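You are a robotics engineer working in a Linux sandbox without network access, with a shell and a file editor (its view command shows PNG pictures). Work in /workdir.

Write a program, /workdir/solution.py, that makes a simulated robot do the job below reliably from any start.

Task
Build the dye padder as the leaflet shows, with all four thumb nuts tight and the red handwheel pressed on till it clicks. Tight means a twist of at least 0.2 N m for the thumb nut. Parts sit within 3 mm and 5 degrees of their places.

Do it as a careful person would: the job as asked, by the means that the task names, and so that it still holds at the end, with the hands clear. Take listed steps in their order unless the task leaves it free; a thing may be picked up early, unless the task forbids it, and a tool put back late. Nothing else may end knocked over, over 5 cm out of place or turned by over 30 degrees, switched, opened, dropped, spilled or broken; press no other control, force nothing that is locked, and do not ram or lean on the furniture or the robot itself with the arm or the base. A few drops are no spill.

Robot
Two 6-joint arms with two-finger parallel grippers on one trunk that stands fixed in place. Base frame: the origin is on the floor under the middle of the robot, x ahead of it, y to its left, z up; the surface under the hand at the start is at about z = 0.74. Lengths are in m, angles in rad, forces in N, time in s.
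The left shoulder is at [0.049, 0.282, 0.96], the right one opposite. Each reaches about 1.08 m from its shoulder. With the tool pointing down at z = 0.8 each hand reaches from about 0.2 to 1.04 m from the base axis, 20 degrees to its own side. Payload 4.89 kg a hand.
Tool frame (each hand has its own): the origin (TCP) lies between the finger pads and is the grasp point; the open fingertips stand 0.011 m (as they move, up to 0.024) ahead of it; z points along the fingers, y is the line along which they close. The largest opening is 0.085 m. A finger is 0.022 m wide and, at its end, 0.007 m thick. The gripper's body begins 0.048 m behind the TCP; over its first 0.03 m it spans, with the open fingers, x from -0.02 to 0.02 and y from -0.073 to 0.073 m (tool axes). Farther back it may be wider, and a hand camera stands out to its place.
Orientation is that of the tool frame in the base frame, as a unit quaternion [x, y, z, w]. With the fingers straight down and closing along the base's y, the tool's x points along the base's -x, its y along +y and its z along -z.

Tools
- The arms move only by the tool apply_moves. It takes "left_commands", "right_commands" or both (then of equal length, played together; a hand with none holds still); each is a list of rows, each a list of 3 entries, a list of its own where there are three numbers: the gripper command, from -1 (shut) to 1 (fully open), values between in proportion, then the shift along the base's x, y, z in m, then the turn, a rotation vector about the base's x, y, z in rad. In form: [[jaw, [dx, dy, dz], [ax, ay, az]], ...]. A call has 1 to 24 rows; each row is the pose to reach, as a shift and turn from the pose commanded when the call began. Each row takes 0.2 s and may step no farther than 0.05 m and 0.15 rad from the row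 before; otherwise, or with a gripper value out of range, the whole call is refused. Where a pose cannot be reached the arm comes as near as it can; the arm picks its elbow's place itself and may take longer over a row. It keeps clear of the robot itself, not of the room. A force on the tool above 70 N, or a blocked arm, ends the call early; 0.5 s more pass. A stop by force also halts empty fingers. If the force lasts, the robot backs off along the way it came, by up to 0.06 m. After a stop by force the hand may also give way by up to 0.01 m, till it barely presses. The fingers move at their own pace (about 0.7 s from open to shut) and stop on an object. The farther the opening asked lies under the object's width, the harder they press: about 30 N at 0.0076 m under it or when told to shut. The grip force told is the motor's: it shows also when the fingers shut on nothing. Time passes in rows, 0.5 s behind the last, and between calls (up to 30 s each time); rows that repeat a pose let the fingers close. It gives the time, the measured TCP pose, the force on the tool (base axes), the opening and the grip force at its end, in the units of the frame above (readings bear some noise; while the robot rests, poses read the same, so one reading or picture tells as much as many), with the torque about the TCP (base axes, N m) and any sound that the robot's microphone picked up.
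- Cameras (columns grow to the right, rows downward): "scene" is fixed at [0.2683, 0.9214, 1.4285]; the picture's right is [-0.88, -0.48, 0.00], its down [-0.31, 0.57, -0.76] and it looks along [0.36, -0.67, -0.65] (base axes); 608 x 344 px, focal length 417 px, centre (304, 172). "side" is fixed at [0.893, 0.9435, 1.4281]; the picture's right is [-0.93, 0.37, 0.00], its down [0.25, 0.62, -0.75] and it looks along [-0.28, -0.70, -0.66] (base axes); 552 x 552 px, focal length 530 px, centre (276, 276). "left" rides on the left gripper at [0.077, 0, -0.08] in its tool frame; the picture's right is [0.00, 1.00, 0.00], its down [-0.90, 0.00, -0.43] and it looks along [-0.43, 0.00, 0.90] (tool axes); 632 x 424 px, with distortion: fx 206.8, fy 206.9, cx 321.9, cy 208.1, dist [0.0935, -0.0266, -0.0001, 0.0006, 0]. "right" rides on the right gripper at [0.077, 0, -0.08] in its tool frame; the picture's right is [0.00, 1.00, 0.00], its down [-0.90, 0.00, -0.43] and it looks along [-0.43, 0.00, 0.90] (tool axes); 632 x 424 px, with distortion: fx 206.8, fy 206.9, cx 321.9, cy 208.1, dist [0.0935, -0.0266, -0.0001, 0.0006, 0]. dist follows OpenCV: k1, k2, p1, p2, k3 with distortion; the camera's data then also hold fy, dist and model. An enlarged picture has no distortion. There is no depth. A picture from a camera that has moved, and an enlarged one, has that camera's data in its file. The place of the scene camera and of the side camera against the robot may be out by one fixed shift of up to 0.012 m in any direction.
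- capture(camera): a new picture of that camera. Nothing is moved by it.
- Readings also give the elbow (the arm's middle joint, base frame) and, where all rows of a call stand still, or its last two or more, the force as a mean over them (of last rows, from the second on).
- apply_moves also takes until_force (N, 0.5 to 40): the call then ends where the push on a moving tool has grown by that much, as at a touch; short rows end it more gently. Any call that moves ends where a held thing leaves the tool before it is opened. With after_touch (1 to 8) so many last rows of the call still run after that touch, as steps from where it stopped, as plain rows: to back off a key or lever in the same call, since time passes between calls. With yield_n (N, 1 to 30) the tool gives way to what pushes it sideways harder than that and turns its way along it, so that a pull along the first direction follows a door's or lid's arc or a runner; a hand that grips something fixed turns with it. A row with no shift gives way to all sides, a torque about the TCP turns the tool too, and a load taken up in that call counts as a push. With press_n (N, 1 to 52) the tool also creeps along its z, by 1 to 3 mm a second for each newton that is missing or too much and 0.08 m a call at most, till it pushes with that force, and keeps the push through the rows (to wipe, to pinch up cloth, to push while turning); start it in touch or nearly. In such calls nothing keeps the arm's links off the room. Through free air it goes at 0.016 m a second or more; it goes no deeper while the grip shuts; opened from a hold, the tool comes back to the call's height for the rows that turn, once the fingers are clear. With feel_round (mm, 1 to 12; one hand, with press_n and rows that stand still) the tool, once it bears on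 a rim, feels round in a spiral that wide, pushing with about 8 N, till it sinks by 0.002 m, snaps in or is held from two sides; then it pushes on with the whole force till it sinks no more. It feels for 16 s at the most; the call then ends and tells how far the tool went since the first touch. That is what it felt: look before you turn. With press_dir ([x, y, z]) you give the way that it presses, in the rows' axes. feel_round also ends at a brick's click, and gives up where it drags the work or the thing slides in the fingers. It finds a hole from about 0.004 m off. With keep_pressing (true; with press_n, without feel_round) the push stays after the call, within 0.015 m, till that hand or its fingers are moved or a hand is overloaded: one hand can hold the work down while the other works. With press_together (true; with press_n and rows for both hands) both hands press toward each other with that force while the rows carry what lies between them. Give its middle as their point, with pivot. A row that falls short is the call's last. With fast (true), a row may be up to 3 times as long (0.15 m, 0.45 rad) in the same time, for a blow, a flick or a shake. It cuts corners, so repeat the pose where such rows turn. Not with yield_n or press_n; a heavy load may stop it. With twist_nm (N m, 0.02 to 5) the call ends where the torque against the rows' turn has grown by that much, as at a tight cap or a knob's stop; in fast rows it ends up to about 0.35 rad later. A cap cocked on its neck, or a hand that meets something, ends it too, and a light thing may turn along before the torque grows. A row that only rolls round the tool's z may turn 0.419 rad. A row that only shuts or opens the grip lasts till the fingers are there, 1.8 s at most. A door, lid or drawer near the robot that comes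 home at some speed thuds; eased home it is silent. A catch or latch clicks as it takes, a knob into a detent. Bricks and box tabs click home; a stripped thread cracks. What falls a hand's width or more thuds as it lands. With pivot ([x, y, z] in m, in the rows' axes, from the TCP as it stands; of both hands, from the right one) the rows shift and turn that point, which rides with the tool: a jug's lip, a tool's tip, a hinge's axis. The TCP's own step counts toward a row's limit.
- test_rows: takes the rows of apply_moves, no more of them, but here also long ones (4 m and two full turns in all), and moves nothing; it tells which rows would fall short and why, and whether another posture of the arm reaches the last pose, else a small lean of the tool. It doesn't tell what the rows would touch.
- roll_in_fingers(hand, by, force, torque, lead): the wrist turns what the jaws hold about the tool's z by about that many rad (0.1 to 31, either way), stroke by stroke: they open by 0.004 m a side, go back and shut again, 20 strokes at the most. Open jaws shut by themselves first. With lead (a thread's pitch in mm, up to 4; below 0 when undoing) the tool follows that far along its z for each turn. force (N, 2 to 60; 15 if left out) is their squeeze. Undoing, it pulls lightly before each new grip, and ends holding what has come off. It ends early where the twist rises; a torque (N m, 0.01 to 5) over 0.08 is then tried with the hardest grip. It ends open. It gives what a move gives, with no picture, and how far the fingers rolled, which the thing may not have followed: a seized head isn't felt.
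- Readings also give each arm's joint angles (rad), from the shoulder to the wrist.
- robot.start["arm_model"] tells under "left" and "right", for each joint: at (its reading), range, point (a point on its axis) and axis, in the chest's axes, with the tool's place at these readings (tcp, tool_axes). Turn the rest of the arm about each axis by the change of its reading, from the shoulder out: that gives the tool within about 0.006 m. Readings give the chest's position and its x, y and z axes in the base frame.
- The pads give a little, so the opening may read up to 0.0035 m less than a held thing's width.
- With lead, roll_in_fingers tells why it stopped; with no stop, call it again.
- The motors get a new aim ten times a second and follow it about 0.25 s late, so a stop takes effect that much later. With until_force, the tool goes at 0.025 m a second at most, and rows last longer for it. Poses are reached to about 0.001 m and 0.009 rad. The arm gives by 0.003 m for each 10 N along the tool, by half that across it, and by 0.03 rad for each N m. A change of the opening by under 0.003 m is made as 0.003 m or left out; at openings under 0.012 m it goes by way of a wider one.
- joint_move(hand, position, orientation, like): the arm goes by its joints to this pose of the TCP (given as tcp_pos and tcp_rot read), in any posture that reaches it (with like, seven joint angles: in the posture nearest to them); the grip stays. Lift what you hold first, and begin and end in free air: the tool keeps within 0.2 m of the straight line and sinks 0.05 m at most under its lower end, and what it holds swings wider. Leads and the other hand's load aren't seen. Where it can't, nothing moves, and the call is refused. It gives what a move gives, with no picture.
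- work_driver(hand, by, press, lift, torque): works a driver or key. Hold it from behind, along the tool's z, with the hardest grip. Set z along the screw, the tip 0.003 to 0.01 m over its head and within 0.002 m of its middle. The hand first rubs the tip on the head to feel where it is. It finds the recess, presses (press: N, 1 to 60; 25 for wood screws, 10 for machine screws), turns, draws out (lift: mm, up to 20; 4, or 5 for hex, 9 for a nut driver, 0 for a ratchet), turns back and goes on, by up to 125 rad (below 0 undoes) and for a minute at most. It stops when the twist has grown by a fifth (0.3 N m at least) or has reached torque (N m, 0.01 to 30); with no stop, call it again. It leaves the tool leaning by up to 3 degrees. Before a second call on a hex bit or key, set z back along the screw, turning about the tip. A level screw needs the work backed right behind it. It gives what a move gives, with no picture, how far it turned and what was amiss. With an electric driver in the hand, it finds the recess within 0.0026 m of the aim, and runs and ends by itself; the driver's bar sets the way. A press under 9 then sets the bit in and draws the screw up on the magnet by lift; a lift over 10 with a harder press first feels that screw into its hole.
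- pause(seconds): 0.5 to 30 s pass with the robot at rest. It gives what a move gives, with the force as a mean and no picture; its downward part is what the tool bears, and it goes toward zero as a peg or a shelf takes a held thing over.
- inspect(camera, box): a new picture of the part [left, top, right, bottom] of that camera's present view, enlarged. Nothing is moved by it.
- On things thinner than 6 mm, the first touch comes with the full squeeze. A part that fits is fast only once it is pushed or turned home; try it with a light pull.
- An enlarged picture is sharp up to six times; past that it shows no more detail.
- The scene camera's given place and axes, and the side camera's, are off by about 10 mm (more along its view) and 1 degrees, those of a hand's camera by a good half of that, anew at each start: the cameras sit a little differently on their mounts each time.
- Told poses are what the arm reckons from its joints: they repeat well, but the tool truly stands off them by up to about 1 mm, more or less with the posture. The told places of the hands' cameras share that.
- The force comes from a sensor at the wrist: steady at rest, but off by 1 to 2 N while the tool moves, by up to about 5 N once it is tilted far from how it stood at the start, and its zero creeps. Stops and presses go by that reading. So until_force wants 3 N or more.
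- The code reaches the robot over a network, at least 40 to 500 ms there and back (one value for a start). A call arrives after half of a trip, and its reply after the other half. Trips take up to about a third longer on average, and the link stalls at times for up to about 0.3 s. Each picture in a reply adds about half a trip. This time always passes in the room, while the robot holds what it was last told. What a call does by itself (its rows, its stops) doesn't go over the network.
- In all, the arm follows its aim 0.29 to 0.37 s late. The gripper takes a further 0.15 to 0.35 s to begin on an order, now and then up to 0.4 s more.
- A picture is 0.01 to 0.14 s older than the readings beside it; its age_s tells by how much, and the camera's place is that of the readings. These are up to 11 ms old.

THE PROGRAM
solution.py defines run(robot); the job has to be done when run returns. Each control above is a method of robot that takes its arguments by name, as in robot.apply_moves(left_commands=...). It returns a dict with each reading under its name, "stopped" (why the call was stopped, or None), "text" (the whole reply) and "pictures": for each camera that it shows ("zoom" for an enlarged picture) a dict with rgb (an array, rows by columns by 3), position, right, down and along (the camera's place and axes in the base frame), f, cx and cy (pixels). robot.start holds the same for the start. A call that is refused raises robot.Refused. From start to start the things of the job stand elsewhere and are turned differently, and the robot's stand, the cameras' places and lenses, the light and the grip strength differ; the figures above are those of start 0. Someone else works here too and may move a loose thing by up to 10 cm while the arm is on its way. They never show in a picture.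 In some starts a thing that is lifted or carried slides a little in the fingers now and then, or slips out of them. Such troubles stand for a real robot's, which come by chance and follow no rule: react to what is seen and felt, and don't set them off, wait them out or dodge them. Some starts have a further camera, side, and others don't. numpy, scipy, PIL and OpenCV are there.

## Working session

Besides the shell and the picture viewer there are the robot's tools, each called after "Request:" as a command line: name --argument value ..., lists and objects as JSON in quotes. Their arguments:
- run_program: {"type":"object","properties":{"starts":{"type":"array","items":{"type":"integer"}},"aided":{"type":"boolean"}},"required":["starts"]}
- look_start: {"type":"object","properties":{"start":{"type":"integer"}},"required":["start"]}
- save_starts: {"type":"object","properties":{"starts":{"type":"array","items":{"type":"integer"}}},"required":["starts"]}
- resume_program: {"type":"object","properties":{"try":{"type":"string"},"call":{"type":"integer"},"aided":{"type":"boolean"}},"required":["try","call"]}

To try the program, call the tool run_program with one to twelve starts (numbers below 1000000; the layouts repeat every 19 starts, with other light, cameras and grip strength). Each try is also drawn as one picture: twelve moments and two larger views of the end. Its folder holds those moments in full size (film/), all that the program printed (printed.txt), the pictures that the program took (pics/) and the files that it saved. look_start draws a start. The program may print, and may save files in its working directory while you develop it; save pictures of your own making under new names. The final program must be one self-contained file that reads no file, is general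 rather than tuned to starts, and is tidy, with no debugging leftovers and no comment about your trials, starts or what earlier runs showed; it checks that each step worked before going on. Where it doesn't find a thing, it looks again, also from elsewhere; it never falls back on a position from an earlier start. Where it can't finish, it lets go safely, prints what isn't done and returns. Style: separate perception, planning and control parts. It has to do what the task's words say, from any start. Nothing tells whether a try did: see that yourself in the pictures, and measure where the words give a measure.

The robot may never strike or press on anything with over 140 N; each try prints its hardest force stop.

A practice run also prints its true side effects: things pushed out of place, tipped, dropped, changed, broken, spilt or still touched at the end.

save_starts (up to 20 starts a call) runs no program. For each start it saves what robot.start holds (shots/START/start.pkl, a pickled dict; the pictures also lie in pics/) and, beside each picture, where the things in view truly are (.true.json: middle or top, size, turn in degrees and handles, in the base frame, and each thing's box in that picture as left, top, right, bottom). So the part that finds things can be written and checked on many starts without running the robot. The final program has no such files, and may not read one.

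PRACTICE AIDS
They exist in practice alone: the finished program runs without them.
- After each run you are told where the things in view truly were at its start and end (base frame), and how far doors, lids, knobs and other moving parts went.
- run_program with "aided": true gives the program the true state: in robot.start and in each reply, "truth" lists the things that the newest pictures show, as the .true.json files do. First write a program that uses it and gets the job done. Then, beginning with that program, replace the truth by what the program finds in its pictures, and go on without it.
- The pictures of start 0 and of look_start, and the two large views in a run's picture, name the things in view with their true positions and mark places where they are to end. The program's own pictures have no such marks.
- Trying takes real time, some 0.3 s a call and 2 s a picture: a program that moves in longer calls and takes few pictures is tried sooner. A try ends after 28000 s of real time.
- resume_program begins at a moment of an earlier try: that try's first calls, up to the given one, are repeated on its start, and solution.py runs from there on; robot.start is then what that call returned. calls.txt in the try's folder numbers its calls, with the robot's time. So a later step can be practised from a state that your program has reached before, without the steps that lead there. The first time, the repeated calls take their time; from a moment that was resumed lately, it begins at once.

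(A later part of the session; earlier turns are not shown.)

Request:
run_program --starts '[290,291,293,294,297,299,303,287,289,292,295,300]'

```text
start 290: the program ran to its end; ended at 2346 s after 853 calls; force stops 0; side effects: none; picture: runs/026_start290/film.png
truly, at the start (base frame, m): padder base middle [0.721, 0.337, 0.81], turned -174.0 degrees; dye trough middle [0.783, 0.626, 0.76], turned -89.0 degrees; dip bar middle [0.738, 0.509, 0.754], turned 89.0 degrees; bottom bearing block middle [0.768, 0.105, 0.766], turned -90.0 degrees; bottom bearing block middle [0.768, 0.055, 0.766], turned -90.0 degrees; double bearing block middle [0.768, 0.005, 0.768], turned -90.0 degrees; double bearing block middle [0.794, -0.096, 0.768], turned 164.0 degrees; cap bearing block middle [0.684, -0.095, 0.757], turned -96.0 degrees; cap bearing block middle [0.731, -0.172, 0.755], turned 17.0 degrees; black roller middle [0.633, 0.59, 0.77], turned 179.0 degrees; orange roller middle [0.566, 0.602, 0.77], turned 179.0 degrees; spring buffer middle [0.581, -0.047, 0.758], turned 166.0 degrees; spring buffer middle [0.602, 0.091, 0.758], turned -176.0 degrees; spring buffer middle [0.693, 0.142, 0.749], turned 1.0 degrees; spring buffer middle [0.531, -0.005, 0.749], turned 92.0 degrees; thumb nut middle [0.697, 0.064, 0.755], turned 42.0 degrees
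truly, at the end (base frame, m): padder base middle [0.43, 0.191, 0.81], turned -138.0 degrees; dye trough middle [0.426, 0.195, 0.764], turned -138.0 degrees; dip bar middle [0.406, 0.217, 0.768], turned 132.0 degrees; bottom bearing block middle [0.505, 0.234, 0.77], turned -139.0 degrees; bottom bearing block middle [0.378, 0.121, 0.77], turned -138.0 degrees; double bearing block middle [0.378, 0.121, 0.808], turned 41.0 degrees; double bearing block middle [0.505, 0.234, 0.808], turned -138.0 degrees; cap bearing block middle [0.378, 0.121, 0.837], turned -138.0 degrees; cap bearing block middle [0.506, 0.234, 0.837], turned 42.0 degrees; black roller middle [0.435, 0.172, 0.788], turned 132.0 degrees; orange roller middle [0.441, 0.177, 0.828], turned 132.0 degrees; spring buffer middle [0.36, 0.142, 0.856], turned -137.0 degrees; spring buffer middle [0.486, 0.255, 0.856], turned -64.0 degrees; spring buffer middle [0.397, 0.1, 0.856], turned 40.0 degrees; spring buffer middle [0.523, 0.213, 0.856], turned 91.0 degrees; thumb nut middle [0.36, 0.142, 0.873], turned 51.0 degrees
609 13 MENDED
NUTS 0.067 rad 0.04 Nm; 0.011 rad -0.19 Nm; 0.016 rad -0.23 Nm; 0.004 rad -0.22 Nm
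filled 19 calls 853 robot 2346 real 4620

start 291: the program ran to its end; ended at 2396 s after 1067 calls; force stops 0; side effects: none; picture: runs/026_start291/film.png
truly, at the start (base frame, m): padder base middle [0.711, 0.261, 0.81], turned -18.0 degrees; dye trough middle [0.817, 0.618, 0.759], turned -99.0 degrees; dip bar middle [0.747, 0.456, 0.754], turned 92.0 degrees; bottom bearing block middle [0.768, 0.055, 0.766], turned -90.0 degrees; bottom bearing block middle [0.768, 0.005, 0.766], turned -90.0 degrees; double bearing block middle [0.768, -0.045, 0.768], turned -90.0 degrees; double bearing block middle [0.768, -0.095, 0.768], turned -90.0 degrees; cap bearing block middle [0.768, -0.145, 0.757], turned -90.0 degrees; cap bearing block middle [0.768, -0.195, 0.757], turned -90.0 degrees; black roller middle [0.636, 0.53, 0.77], turned -178.0 degrees; orange roller middle [0.569, 0.538, 0.77], turned -178.0 degrees; spring buffer middle [0.633, 0.091, 0.749], turned -4.0 degrees; spring buffer middle [0.694, 0.089, 0.749], turned -178.0 degrees; spring buffer middle [0.613, 0.028, 0.758], turned 92.0 degrees; spring buffer middle [0.551, -0.077, 0.758], turned -134.0 degrees; thumb nut middle [0.572, -0.01, 0.755], turned -35.0 degrees
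truly, at the end (base frame, m): padder base middle [0.451, 0.175, 0.81], turned 17.0 degrees; dye trough middle [0.452, 0.169, 0.764], turned 17.0 degrees; dip bar middle [0.462, 0.141, 0.768], turned 107.0 degrees; bottom bearing block middle [0.364, 0.167, 0.77], turned -163.0 degrees; bottom bearing block middle [0.527, 0.216, 0.77], turned 17.0 degrees; double bearing block middle [0.527, 0.217, 0.808], turned 17.0 degrees; double bearing block middle [0.364, 0.167, 0.808], turned 17.0 degrees; cap bearing block middle [0.527, 0.216, 0.837], turned -163.0 degrees; cap bearing block middle [0.364, 0.168, 0.837], turned -164.0 degrees; black roller middle [0.454, 0.194, 0.788], turned -73.0 degrees; orange roller middle [0.446, 0.192, 0.828], turned 107.0 degrees; spring buffer middle [0.372, 0.141, 0.856], turned -41.0 degrees; spring buffer middle [0.536, 0.19, 0.856], turned 54.0 degrees; spring buffer middle [0.519, 0.243, 0.856], turned 106.0 degrees; spring buffer middle [0.356, 0.194, 0.856], turned -110.0 degrees; thumb nut middle [0.356, 0.194, 0.873], turned -43.0 degrees
258 3 Setback: the bottom block slipped out of the fingers.
748 15 Setback: the thumb nut slipped out of the fingers.
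NUTS 0.015 rad -0.11 Nm; 0.233 rad 0.13 Nm NOSTOP; 0.044 rad 0.05 Nm; 0.072 rad -0.08 Nm
filled 19 calls 1067 robot 2396 real 4756

start 293: the program ran to its end; ended at 2640 s after 1217 calls; force stops 0; side effects: none; picture: runs/026_start293/film.png
truly, at the start (base frame, m): padder base middle [0.639, 0.256, 0.81], turned -148.0 degrees; dye trough middle [0.875, 0.589, 0.76], turned 141.0 degrees; dip bar middle [0.846, 0.461, 0.754], turned 90.0 degrees; bottom bearing block middle [0.832, 0.079, 0.765], turned 155.0 degrees; bottom bearing block middle [0.901, 0.001, 0.766], turned -84.0 degrees; double bearing block middle [0.818, -0.032, 0.768], turned -172.0 degrees; double bearing block middle [0.868, -0.095, 0.768], turned -90.0 degrees; cap bearing block middle [0.928, -0.135, 0.755], turned 100.0 degrees; cap bearing block middle [0.903, -0.22, 0.755], turned 60.0 degrees; black roller middle [0.739, 0.539, 0.77], turned -180.0 degrees; orange roller middle [0.672, 0.55, 0.77], turned 180.0 degrees; spring buffer middle [0.773, -0.085, 0.758], turned 111.0 degrees; spring buffer middle [0.661, -0.106, 0.758], turned 83.0 degrees; spring buffer middle [0.739, -0.008, 0.758], turned 17.0 degrees; spring buffer middle [0.756, -0.192, 0.758], turned -67.0 degrees; thumb nut middle [0.725, 0.046, 0.755], turned 147.0 degrees
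truly, at the end (base frame, m): padder base middle [0.486, -0.143, 0.81], turned -85.0 degrees; dye trough middle [0.48, -0.144, 0.764], turned -86.0 degrees; dip bar middle [0.449, -0.147, 0.768], turned -176.0 degrees; bottom bearing block middle [0.511, -0.226, 0.77], turned 95.0 degrees; bottom bearing block middle [0.497, -0.056, 0.77], turned -85.0 degrees; double bearing block middle [0.511, -0.226, 0.808], turned 94.0 degrees; double bearing block middle [0.497, -0.056, 0.808], turned -85.0 degrees; cap bearing block middle [0.511, -0.226, 0.837], turned 94.0 degrees; cap bearing block middle [0.496, -0.056, 0.837], turned 95.0 degrees; black roller middle [0.504, -0.15, 0.788], turned -175.0 degrees; orange roller middle [0.504, -0.143, 0.828], turned 5.0 degrees; spring buffer middle [0.539, -0.224, 0.856], turned 88.0 degrees; spring buffer middle [0.469, -0.059, 0.856], turned 122.0 degrees; spring buffer middle [0.482, -0.228, 0.856], turned -13.0 degrees; spring buffer middle [0.525, -0.054, 0.856], turned -84.0 degrees; thumb nut middle [0.524, -0.054, 0.873], turned 130.0 degrees
329 6 Setback: the double block slipped out of the fingers.
445 6 Setback: the double block slipped out of the fingers.
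539 6 Setback: the double block slipped out of the fingers.
1028 17 Setback: no thumb nut is to be had.
NUTS 0.008 rad -0.09 Nm; 0.035 rad 0.01 Nm; 0.236 rad 0.05 Nm NOSTOP; 0.168 rad -0.08 Nm
filled 19 calls 1217 robot 2639 real 5225

start 294: the program ran to its end; ended at 2492 s after 1240 calls; force stops 0; side effects: none; picture: runs/026_start294/film.png
truly, at the start (base frame, m): padder base middle [0.749, 0.171, 0.81], turned 152.0 degrees; dye trough middle [0.808, 0.56, 0.76], turned 11.0 degrees; dip bar middle [0.804, 0.381, 0.754], turned 93.0 degrees; bottom bearing block middle [0.835, 0.002, 0.766], turned -93.0 degrees; bottom bearing block middle [0.832, -0.048, 0.766], turned -93.0 degrees; double bearing block middle [0.829, -0.098, 0.768], turned -93.0 degrees; double bearing block middle [0.826, -0.148, 0.768], turned -93.0 degrees; cap bearing block middle [0.682, -0.037, 0.757], turned -164.0 degrees; cap bearing block middle [0.82, -0.247, 0.757], turned -93.0 degrees; black roller middle [0.693, 0.455, 0.77], turned -177.0 degrees; orange roller middle [0.626, 0.462, 0.77], turned -177.0 degrees; spring buffer middle [0.598, -0.067, 0.749], turned -99.0 degrees; spring buffer middle [0.685, -0.132, 0.758], turned -178.0 degrees; spring buffer middle [0.625, -0.033, 0.758], turned 4.0 degrees; spring buffer middle [0.625, -0.125, 0.758], turned 97.0 degrees; thumb nut middle [0.66, -0.17, 0.755], turned -172.0 degrees
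truly, at the end (base frame, m): padder base middle [0.477, -0.043, 0.81], turned 97.0 degrees; dye trough middle [0.484, -0.042, 0.764], turned 96.0 degrees; dip bar middle [0.513, -0.037, 0.768], turned 6.0 degrees; bottom bearing block middle [0.45, 0.04, 0.77], turned 97.0 degrees; bottom bearing block middle [0.47, -0.129, 0.77], turned -83.0 degrees; double bearing block middle [0.45, 0.04, 0.808], turned -84.0 degrees; double bearing block middle [0.47, -0.129, 0.808], turned -83.0 degrees; cap bearing block middle [0.449, 0.04, 0.837], turned -83.0 degrees; cap bearing block middle [0.47, -0.129, 0.837], turned 97.0 degrees; black roller middle [0.459, -0.036, 0.788], turned 7.0 degrees; orange roller middle [0.46, -0.046, 0.828], turned 7.0 degrees; spring buffer middle [0.497, -0.126, 0.856], turned 57.0 degrees; spring buffer middle [0.442, -0.133, 0.856], turned -151.0 degrees; spring buffer middle [0.422, 0.036, 0.856], turned 38.0 degrees; spring buffer middle [0.477, 0.043, 0.856], turned 139.0 degrees; thumb nut middle [0.442, -0.132, 0.873], turned -132.0 degrees
211 2 Setback: the bottom block slipped out of the fingers.
332 2 Setback: the bottom block is no longer where it was seen.
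437 2 Setback: the bottom block slipped out of the fingers.
769 9 Setback: the cap block slipped out of the fingers.
1152 17 MENDED
NUTS 0.226 rad -0.04 Nm; 0.014 rad -0.08 Nm; 0.233 rad 0.10 Nm NOSTOP; 0.233 rad 0.02 Nm NOSTOP
filled 19 calls 1240 robot 2492 real 5116

start 297: the program ran to its end; ended at 2343 s after 920 calls; force stops 0; side effects: none; picture: runs/026_start297/film.png
truly, at the start (base frame, m): padder base middle [0.706, 0.291, 0.81], turned -95.0 degrees; dye trough middle [0.855, 0.639, 0.76], turned 58.0 degrees; dip bar middle [0.791, 0.506, 0.754], turned 90.0 degrees; bottom bearing block middle [0.565, 0.044, 0.75], turned -40.0 degrees; bottom bearing block middle [0.818, 0.055, 0.766], turned -90.0 degrees; double bearing block middle [0.818, 0.005, 0.768], turned -90.0 degrees; double bearing block middle [0.818, -0.045, 0.768], turned -90.0 degrees; cap bearing block middle [0.818, -0.095, 0.757], turned -90.0 degrees; cap bearing block middle [0.805, -0.158, 0.757], turned -78.0 degrees; black roller middle [0.683, 0.585, 0.77], turned -180.0 degrees; orange roller middle [0.616, 0.595, 0.77], turned -180.0 degrees; spring buffer middle [0.574, 0.127, 0.749], turned 78.0 degrees; spring buffer middle [0.801, 0.14, 0.749], turned -5.0 degrees; spring buffer middle [0.606, -0.057, 0.758], turned 75.0 degrees; spring buffer middle [0.732, -0.151, 0.758], turned 17.0 degrees; thumb nut middle [0.687, 0.085, 0.755], turned -165.0 degrees
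truly, at the end (base frame, m): padder base middle [0.464, 0.156, 0.81], turned -122.0 degrees; dye trough middle [0.459, 0.159, 0.764], turned -122.0 degrees; dip bar middle [0.434, 0.176, 0.768], turned 148.0 degrees; bottom bearing block middle [0.434, 0.075, 0.77], turned -122.0 degrees; bottom bearing block middle [0.523, 0.22, 0.77], turned -122.0 degrees; double bearing block middle [0.524, 0.219, 0.808], turned -122.0 degrees; double bearing block middle [0.434, 0.075, 0.808], turned -121.0 degrees; cap bearing block middle [0.435, 0.075, 0.837], turned -122.0 degrees; cap bearing block middle [0.523, 0.219, 0.837], turned 58.0 degrees; black roller middle [0.474, 0.14, 0.788], turned 148.0 degrees; orange roller middle [0.48, 0.148, 0.828], turned 148.0 degrees; spring buffer middle [0.41, 0.089, 0.856], turned 23.0 degrees; spring buffer middle [0.547, 0.205, 0.856], turned 79.0 degrees; spring buffer middle [0.458, 0.06, 0.856], turned 80.0 degrees; spring buffer middle [0.5, 0.234, 0.856], turned 52.0 degrees; thumb nut middle [0.41, 0.09, 0.873], turned 170.0 degrees
598 13 Setback: the spring buffer has turned in the fingers.
NUTS 0.016 rad -0.20 Nm; 0.239 rad 0.12 Nm NOSTOP; 0.010 rad -0.10 Nm; 0.141 rad 0.04 Nm
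filled 19 calls 920 robot 2343 real 4282

start 299: the program ran to its end; ended at 2290 s after 1131 calls; force stops 0; side effects: none; picture: runs/026_start299/film.png
truly, at the start (base frame, m): padder base middle [0.615, 0.289, 0.81], turned 64.0 degrees; dye trough middle [0.733, 0.733, 0.759], turned 105.0 degrees; dip bar middle [0.692, 0.494, 0.754], turned 86.0 degrees; bottom bearing block middle [0.718, 0.105, 0.766], turned -90.0 degrees; bottom bearing block middle [0.718, 0.055, 0.766], turned -90.0 degrees; double bearing block middle [0.718, 0.005, 0.768], turned -90.0 degrees; double bearing block middle [0.718, -0.045, 0.768], turned -90.0 degrees; cap bearing block middle [0.49, 0.105, 0.756], turned 79.0 degrees; cap bearing block middle [0.72, -0.182, 0.75], turned -85.0 degrees; black roller middle [0.59, 0.581, 0.77], turned 176.0 degrees; orange roller middle [0.524, 0.596, 0.77], turned 176.0 degrees; spring buffer middle [0.579, 0.069, 0.758], turned -135.0 degrees; spring buffer middle [0.655, -0.181, 0.749], turned 4.0 degrees; spring buffer middle [0.758, -0.111, 0.758], turned 143.0 degrees; spring buffer middle [0.639, -0.043, 0.758], turned 177.0 degrees; thumb nut middle [0.598, -0.001, 0.755], turned -61.0 degrees
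truly, at the end (base frame, m): padder base middle [0.464, 0.217, 0.81], turned 167.0 degrees; dye trough middle [0.466, 0.223, 0.764], turned 168.0 degrees; dip bar middle [0.474, 0.251, 0.768], turned 78.0 degrees; bottom bearing block middle [0.376, 0.218, 0.77], turned -13.0 degrees; bottom bearing block middle [0.543, 0.181, 0.77], turned -13.0 degrees; double bearing block middle [0.377, 0.218, 0.808], turned -13.0 degrees; double bearing block middle [0.543, 0.181, 0.808], turned -13.0 degrees; cap bearing block middle [0.543, 0.181, 0.837], turned -13.0 degrees; cap bearing block middle [0.377, 0.218, 0.837], turned -13.0 degrees; black roller middle [0.451, 0.202, 0.788], turned -103.0 degrees; orange roller middle [0.459, 0.2, 0.828], turned 77.0 degrees; spring buffer middle [0.371, 0.191, 0.856], turned -100.0 degrees; spring buffer middle [0.383, 0.245, 0.856], turned 126.0 degrees; spring buffer middle [0.549, 0.208, 0.856], turned -168.0 degrees; spring buffer middle [0.537, 0.154, 0.856], turned -164.0 degrees; thumb nut middle [0.371, 0.191, 0.873], turned -61.0 degrees
155 0 Setback: the base is no longer where it was seen.
288 1 STRAIGHTENED
320 1 STRAIGHTENED
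323 1 MENDED
430 4 Setback: the black roller does not sit in its place.
781 13 STRAIGHTENED
917 17 Setback: the thumb nut slipped out of the fingers.
NUTS 0.015 rad -0.19 Nm; 0.080 rad -0.01 Nm; 0.012 rad -0.06 Nm; 0.177 rad -0.07 Nm
filled 19 calls 1131 robot 2290 real 4584

start 303: the program ran to its end; ended at 2036 s after 997 calls; force stops 0; side effects: none; picture: runs/026_start303/film.png
truly, at the start (base frame, m): padder base middle [0.615, 0.187, 0.81], turned -147.0 degrees; dye trough middle [0.715, 0.515, 0.76], turned -167.0 degrees; dip bar middle [0.703, 0.388, 0.754], turned 92.0 degrees; bottom bearing block middle [0.743, 0.01, 0.766], turned -81.0 degrees; bottom bearing block middle [0.624, -0.247, 0.766], turned 154.0 degrees; double bearing block middle [0.736, -0.062, 0.768], turned -4.0 degrees; double bearing block middle [0.718, -0.145, 0.768], turned -90.0 degrees; cap bearing block middle [0.77, -0.195, 0.756], turned 89.0 degrees; cap bearing block middle [0.718, -0.245, 0.757], turned -90.0 degrees; black roller middle [0.593, 0.463, 0.77], turned -178.0 degrees; orange roller middle [0.526, 0.471, 0.77], turned -178.0 degrees; spring buffer middle [0.488, -0.213, 0.75], turned 68.0 degrees; spring buffer middle [0.488, -0.037, 0.75], turned 12.0 degrees; spring buffer middle [0.632, -0.051, 0.758], turned 41.0 degrees; spring buffer middle [0.645, 0.045, 0.749], turned 5.0 degrees; thumb nut middle [0.584, -0.027, 0.755], turned 35.0 degrees
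truly, at the end (base frame, m): padder base middle [0.485, 0.167, 0.81], turned -161.0 degrees; dye trough middle [0.483, 0.173, 0.764], turned -161.0 degrees; dip bar middle [0.474, 0.202, 0.768], turned 109.0 degrees; bottom bearing block middle [0.41, 0.123, 0.77], turned 19.0 degrees; bottom bearing block middle [0.571, 0.178, 0.77], turned -161.0 degrees; double bearing block middle [0.41, 0.123, 0.808], turned 19.0 degrees; double bearing block middle [0.571, 0.178, 0.808], turned 19.0 degrees; cap bearing block middle [0.411, 0.123, 0.837], turned 19.0 degrees; cap bearing block middle [0.571, 0.178, 0.837], turned -161.0 degrees; black roller middle [0.482, 0.148, 0.788], turned -71.0 degrees; orange roller middle [0.49, 0.15, 0.828], turned 109.0 degrees; spring buffer middle [0.58, 0.152, 0.856], turned 102.0 degrees; spring buffer middle [0.42, 0.096, 0.856], turned 49.0 degrees; spring buffer middle [0.562, 0.205, 0.856], turned 73.0 degrees; spring buffer middle [0.401, 0.149, 0.856], turned -131.0 degrees; thumb nut middle [0.42, 0.096, 0.873], turned 31.0 degrees
492 11 STRAIGHTENED
529 12 Setback: the spring buffer has turned in the fingers.
645 12 MENDED
725 15 Setback: the thumb nut is no longer where it was seen.
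NUTS 0.006 rad -0.19 Nm; 0.019 rad -0.12 Nm; 0.234 rad 0.07 Nm NOSTOP; 0.009 rad -0.14 Nm
filled 19 calls 997 robot 2036 real 4034

start 287: the program ran to its end; ended at 2157 s after 870 calls; force stops 0; side effects: none; picture: runs/026_start287/film.png
truly, at the start (base frame, m): padder base middle [0.586, 0.287, 0.81], turned 127.0 degrees; dye trough middle [0.778, 0.677, 0.76], turned -179.0 degrees; dip bar middle [0.746, 0.511, 0.754], turned 90.0 degrees; bottom bearing block middle [0.768, 0.105, 0.766], turned -90.0 degrees; bottom bearing block middle [0.768, 0.055, 0.766], turned -90.0 degrees; double bearing block middle [0.768, 0.005, 0.768], turned -90.0 degrees; double bearing block middle [0.768, -0.045, 0.768], turned -90.0 degrees; cap bearing block middle [0.768, -0.095, 0.757], turned -90.0 degrees; cap bearing block middle [0.689, -0.184, 0.75], turned -86.0 degrees; black roller middle [0.639, 0.589, 0.77], turned -180.0 degrees; orange roller middle [0.572, 0.6, 0.77], turned -180.0 degrees; spring buffer middle [0.65, -0.067, 0.758], turned -144.0 degrees; spring buffer middle [0.602, 0.078, 0.758], turned -117.0 degrees; spring buffer middle [0.534, -0.001, 0.749], turned 91.0 degrees; spring buffer middle [0.704, -0.051, 0.758], turned -173.0 degrees; thumb nut middle [0.668, 0.085, 0.755], turned -90.0 degrees
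truly, at the end (base frame, m): padder base middle [0.424, 0.195, 0.81], turned -152.0 degrees; dye trough middle [0.421, 0.201, 0.764], turned -152.0 degrees; dip bar middle [0.407, 0.228, 0.768], turned 118.0 degrees; bottom bearing block middle [0.358, 0.14, 0.77], turned -151.0 degrees; bottom bearing block middle [0.508, 0.22, 0.77], turned -151.0 degrees; double bearing block middle [0.358, 0.14, 0.808], turned 28.0 degrees; double bearing block middle [0.508, 0.22, 0.808], turned 28.0 degrees; cap bearing block middle [0.357, 0.14, 0.837], turned -152.0 degrees; cap bearing block middle [0.508, 0.22, 0.837], turned 28.0 degrees; black roller middle [0.425, 0.175, 0.788], turned 118.0 degrees; orange roller middle [0.433, 0.18, 0.828], turned 118.0 degrees; spring buffer middle [0.494, 0.245, 0.856], turned -123.0 degrees; spring buffer middle [0.521, 0.196, 0.856], turned -150.0 degrees; spring buffer middle [0.371, 0.115, 0.856], turned 30.0 degrees; spring buffer middle [0.345, 0.164, 0.856], turned -150.0 degrees; thumb nut middle [0.344, 0.165, 0.873], turned -86.0 degrees
NUTS 0.003 rad -0.17 Nm; 0.122 rad -0.07 Nm; 0.049 rad 0.04 Nm; 0.011 rad -0.21 Nm
filled 19 calls 870 robot 2157 real 4065

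start 289: the program ran to its end; ended at 2401 s after 1021 calls; force stops 0; side effects: none; picture: runs/026_start289/film.png
truly, at the start (base frame, m): padder base middle [0.812, 0.305, 0.81], turned -98.0 degrees; dye trough middle [0.899, 0.677, 0.76], turned -58.0 degrees; dip bar middle [0.846, 0.503, 0.754], turned 96.0 degrees; bottom bearing block middle [0.884, 0.129, 0.766], turned 21.0 degrees; bottom bearing block middle [0.876, 0.065, 0.766], turned -89.0 degrees; double bearing block middle [0.877, 0.015, 0.768], turned -89.0 degrees; double bearing block middle [0.878, -0.035, 0.768], turned -89.0 degrees; cap bearing block middle [0.88, -0.085, 0.757], turned -89.0 degrees; cap bearing block middle [0.881, -0.135, 0.757], turned -89.0 degrees; black roller middle [0.732, 0.571, 0.77], turned -174.0 degrees; orange roller middle [0.664, 0.575, 0.77], turned -174.0 degrees; spring buffer middle [0.752, 0.034, 0.758], turned -149.0 degrees; spring buffer middle [0.642, 0.125, 0.75], turned 171.0 degrees; spring buffer middle [0.667, 0.001, 0.758], turned 94.0 degrees; spring buffer middle [0.828, 0.099, 0.758], turned -149.0 degrees; thumb nut middle [0.804, 0.019, 0.755], turned -71.0 degrees
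truly, at the end (base frame, m): padder base middle [0.493, 0.092, 0.81], turned -105.0 degrees; dye trough middle [0.487, 0.094, 0.764], turned -105.0 degrees; dip bar middle [0.458, 0.1, 0.768], turned -15.0 degrees; bottom bearing block middle [0.487, 0.005, 0.77], turned 74.0 degrees; bottom bearing block middle [0.533, 0.169, 0.77], turned -106.0 degrees; double bearing block middle [0.487, 0.005, 0.808], turned 75.0 degrees; double bearing block middle [0.533, 0.169, 0.808], turned -106.0 degrees; cap bearing block middle [0.487, 0.005, 0.837], turned -106.0 degrees; cap bearing block middle [0.532, 0.169, 0.837], turned -106.0 degrees; black roller middle [0.507, 0.078, 0.788], turned 164.0 degrees; orange roller middle [0.509, 0.086, 0.828], turned -16.0 degrees; spring buffer middle [0.46, 0.013, 0.856], turned -174.0 degrees; spring buffer middle [0.514, -0.002, 0.856], turned 135.0 degrees; spring buffer middle [0.505, 0.176, 0.856], turned 97.0 degrees; spring buffer middle [0.559, 0.161, 0.856], turned -156.0 degrees; thumb nut middle [0.46, 0.012, 0.873], turned -69.0 degrees
325 5 Setback: the double block slipped out of the fingers.
NUTS 0.234 rad 0.12 Nm NOSTOP; 0.229 rad 0.14 Nm NOSTOP; 0.042 rad -0.15 Nm; 0.225 rad -0.07 Nm
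filled 19 calls 1021 robot 2401 real 4541

start 292: the program ran to its end; ended at 2464 s after 1064 calls; force stops 0; side effects: none; picture: runs/026_start292/film.png
truly, at the start (base frame, m): padder base middle [0.595, 0.257, 0.81], turned -33.0 degrees; dye trough middle [0.77, 0.663, 0.76], turned -165.0 degrees; dip bar middle [0.696, 0.461, 0.754], turned 90.0 degrees; bottom bearing block middle [0.718, 0.055, 0.766], turned -90.0 degrees; bottom bearing block middle [0.718, 0.005, 0.766], turned -90.0 degrees; double bearing block middle [0.718, -0.045, 0.768], turned -90.0 degrees; double bearing block middle [0.63, -0.078, 0.768], turned -176.0 degrees; cap bearing block middle [0.718, -0.145, 0.757], turned -90.0 degrees; cap bearing block middle [0.718, -0.195, 0.757], turned -90.0 degrees; black roller middle [0.589, 0.539, 0.77], turned 180.0 degrees; orange roller middle [0.522, 0.55, 0.77], turned -180.0 degrees; spring buffer middle [0.528, 0.092, 0.749], turned 6.0 degrees; spring buffer middle [0.477, 0.01, 0.749], turned -85.0 degrees; spring buffer middle [0.523, -0.096, 0.758], turned 79.0 degrees; spring buffer middle [0.474, -0.112, 0.749], turned -84.0 degrees; thumb nut middle [0.598, 0.065, 0.755], turned 127.0 degrees
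truly, at the end (base frame, m): padder base middle [0.419, 0.186, 0.81], turned 54.0 degrees; dye trough middle [0.424, 0.182, 0.764], turned 54.0 degrees; dip bar middle [0.448, 0.165, 0.768], turned 144.0 degrees; bottom bearing block middle [0.455, 0.265, 0.77], turned -126.0 degrees; bottom bearing block middle [0.355, 0.128, 0.77], turned -126.0 degrees; double bearing block middle [0.355, 0.127, 0.808], turned -126.0 degrees; double bearing block middle [0.455, 0.265, 0.808], turned 54.0 degrees; cap bearing block middle [0.455, 0.265, 0.837], turned -125.0 degrees; cap bearing block middle [0.355, 0.127, 0.837], turned -126.0 degrees; black roller middle [0.41, 0.204, 0.788], turned -36.0 degrees; orange roller middle [0.406, 0.197, 0.828], turned 144.0 degrees; spring buffer middle [0.432, 0.282, 0.856], turned -85.0 degrees; spring buffer middle [0.478, 0.249, 0.856], turned 160.0 degrees; spring buffer middle [0.333, 0.144, 0.856], turned 134.0 degrees; spring buffer middle [0.378, 0.111, 0.856], turned -14.0 degrees; thumb nut middle [0.477, 0.249, 0.873], turned 112.0 degrees
227 1 MENDED
487 9 Setback: the fingers did not close on the cap block.
649 11 STRAIGHTENED
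892 18 Setback: the handwheel slipped out of the fingers.
NUTS 0.234 rad 0.10 Nm NOSTOP; 0.176 rad -0.10 Nm; 0.020 rad -0.04 Nm; 0.160 rad -0.10 Nm
filled 19 calls 1064 robot 2464 real 4804

start 295: the program ran to its end; ended at 2961 s after 1399 calls; force stops 0; side effects: none; picture: runs/026_start295/film.png
truly, at the start (base frame, m): padder base middle [0.628, 0.253, 0.81], turned 85.0 degrees; dye trough middle [0.872, 0.663, 0.76], turned 126.0 degrees; dip bar middle [0.8, 0.459, 0.754], turned 88.0 degrees; bottom bearing block middle [0.819, 0.099, 0.75], turned -127.0 degrees; bottom bearing block middle [0.801, -0.017, 0.766], turned 125.0 degrees; double bearing block middle [0.775, -0.221, 0.767], turned 21.0 degrees; double bearing block middle [0.818, -0.095, 0.768], turned -90.0 degrees; cap bearing block middle [0.868, -0.154, 0.756], turned -93.0 degrees; cap bearing block middle [0.855, -0.219, 0.755], turned 133.0 degrees; black roller middle [0.696, 0.542, 0.77], turned 178.0 degrees; orange roller middle [0.629, 0.555, 0.77], turned 178.0 degrees; spring buffer middle [0.675, -0.006, 0.758], turned -92.0 degrees; spring buffer middle [0.584, 0.089, 0.749], turned 36.0 degrees; spring buffer middle [0.709, 0.005, 0.758], turned 8.0 degrees; spring buffer middle [0.867, -0.01, 0.758], turned 65.0 degrees; thumb nut middle [0.589, 0.013, 0.748], turned -14.0 degrees
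truly, at the end (base frame, m): padder base middle [0.492, 0.22, 0.81], turned 150.0 degrees; dye trough middle [0.496, 0.225, 0.764], turned 150.0 degrees; dip bar middle [0.511, 0.252, 0.768], turned 60.0 degrees; bottom bearing block middle [0.41, 0.247, 0.77], turned -30.0 degrees; bottom bearing block middle [0.557, 0.163, 0.77], turned 150.0 degrees; double bearing block middle [0.558, 0.163, 0.808], turned 150.0 degrees; double bearing block middle [0.41, 0.247, 0.808], turned -30.0 degrees; cap bearing block middle [0.41, 0.247, 0.837], turned 150.0 degrees; cap bearing block middle [0.557, 0.163, 0.837], turned 151.0 degrees; black roller middle [0.475, 0.21, 0.788], turned 60.0 degrees; orange roller middle [0.484, 0.204, 0.828], turned 60.0 degrees; spring buffer middle [0.424, 0.271, 0.856], turned -73.0 degrees; spring buffer middle [0.396, 0.223, 0.856], turned -123.0 degrees; spring buffer middle [0.544, 0.139, 0.856], turned 31.0 degrees; spring buffer middle [0.572, 0.187, 0.856], turned 90.0 degrees; thumb nut middle [0.396, 0.223, 0.873], turned -80.0 degrees
565 13 Setback: the spring buffer is no longer where it was seen.
848 18 Setback: the right arm fell short.
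962 18 Setback: the right arm fell short.
1076 18 Setback: the right arm fell short.
1190 18 Setback: the right arm fell short.
1304 18 Setback: the right arm fell short.
FAILED at call 1400 AssertionError()
filled 18 calls 1400 robot 2961 real 5196

start 300: the program ran to its end; ended at 2208 s after 821 calls; force stops 0; side effects: none; picture: runs/026_start300/film.png
truly, at the start (base frame, m): padder base middle [0.516, 0.275, 0.81], turned 151.0 degrees; dye trough middle [0.764, 0.733, 0.758], turned 126.0 degrees; dip bar middle [0.708, 0.485, 0.754], turned 96.0 degrees; bottom bearing block middle [0.718, 0.09, 0.766], turned -93.0 degrees; bottom bearing block middle [0.716, 0.04, 0.766], turned -93.0 degrees; double bearing block middle [0.713, -0.01, 0.768], turned -93.0 degrees; double bearing block middle [0.711, -0.06, 0.768], turned -93.0 degrees; cap bearing block middle [0.708, -0.11, 0.757], turned -93.0 degrees; cap bearing block middle [0.749, -0.168, 0.757], turned -104.0 degrees; black roller middle [0.593, 0.551, 0.77], turned -174.0 degrees; orange roller middle [0.525, 0.554, 0.77], turned -174.0 degrees; spring buffer middle [0.643, 0.129, 0.749], turned 177.0 degrees; spring buffer middle [0.513, 0.078, 0.758], turned 142.0 degrees; spring buffer middle [0.48, 0.02, 0.749], turned 91.0 degrees; spring buffer middle [0.508, 0.002, 0.758], turned 49.0 degrees; thumb nut middle [0.575, 0.076, 0.755], turned -151.0 degrees
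truly, at the end (base frame, m): padder base middle [0.431, 0.198, 0.81], turned -153.0 degrees; dye trough middle [0.428, 0.203, 0.764], turned -153.0 degrees; dip bar middle [0.414, 0.23, 0.768], turned 117.0 degrees; bottom bearing block middle [0.363, 0.144, 0.77], turned -153.0 degrees; bottom bearing block middle [0.514, 0.221, 0.77], turned 27.0 degrees; double bearing block middle [0.515, 0.221, 0.808], turned -153.0 degrees; double bearing block middle [0.363, 0.144, 0.808], turned -153.0 degrees; cap bearing block middle [0.363, 0.143, 0.837], turned -153.0 degrees; cap bearing block middle [0.514, 0.221, 0.837], turned -154.0 degrees; black roller middle [0.431, 0.178, 0.788], turned 117.0 degrees; orange roller middle [0.439, 0.182, 0.828], turned 117.0 degrees; spring buffer middle [0.351, 0.169, 0.856], turned 49.0 degrees; spring buffer middle [0.502, 0.246, 0.856], turned 155.0 degrees; spring buffer middle [0.375, 0.119, 0.856], turned 106.0 degrees; spring buffer middle [0.527, 0.195, 0.856], turned 92.0 degrees; thumb nut middle [0.527, 0.196, 0.873], turned -163.0 degrees
NUTS 0.131 rad -0.01 Nm; 0.219 rad -0.08 Nm; 0.238 rad 0.10 Nm NOSTOP; 0.235 rad 0.11 Nm NOSTOP
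filled 19 calls 821 robot 2208 real 4350
```

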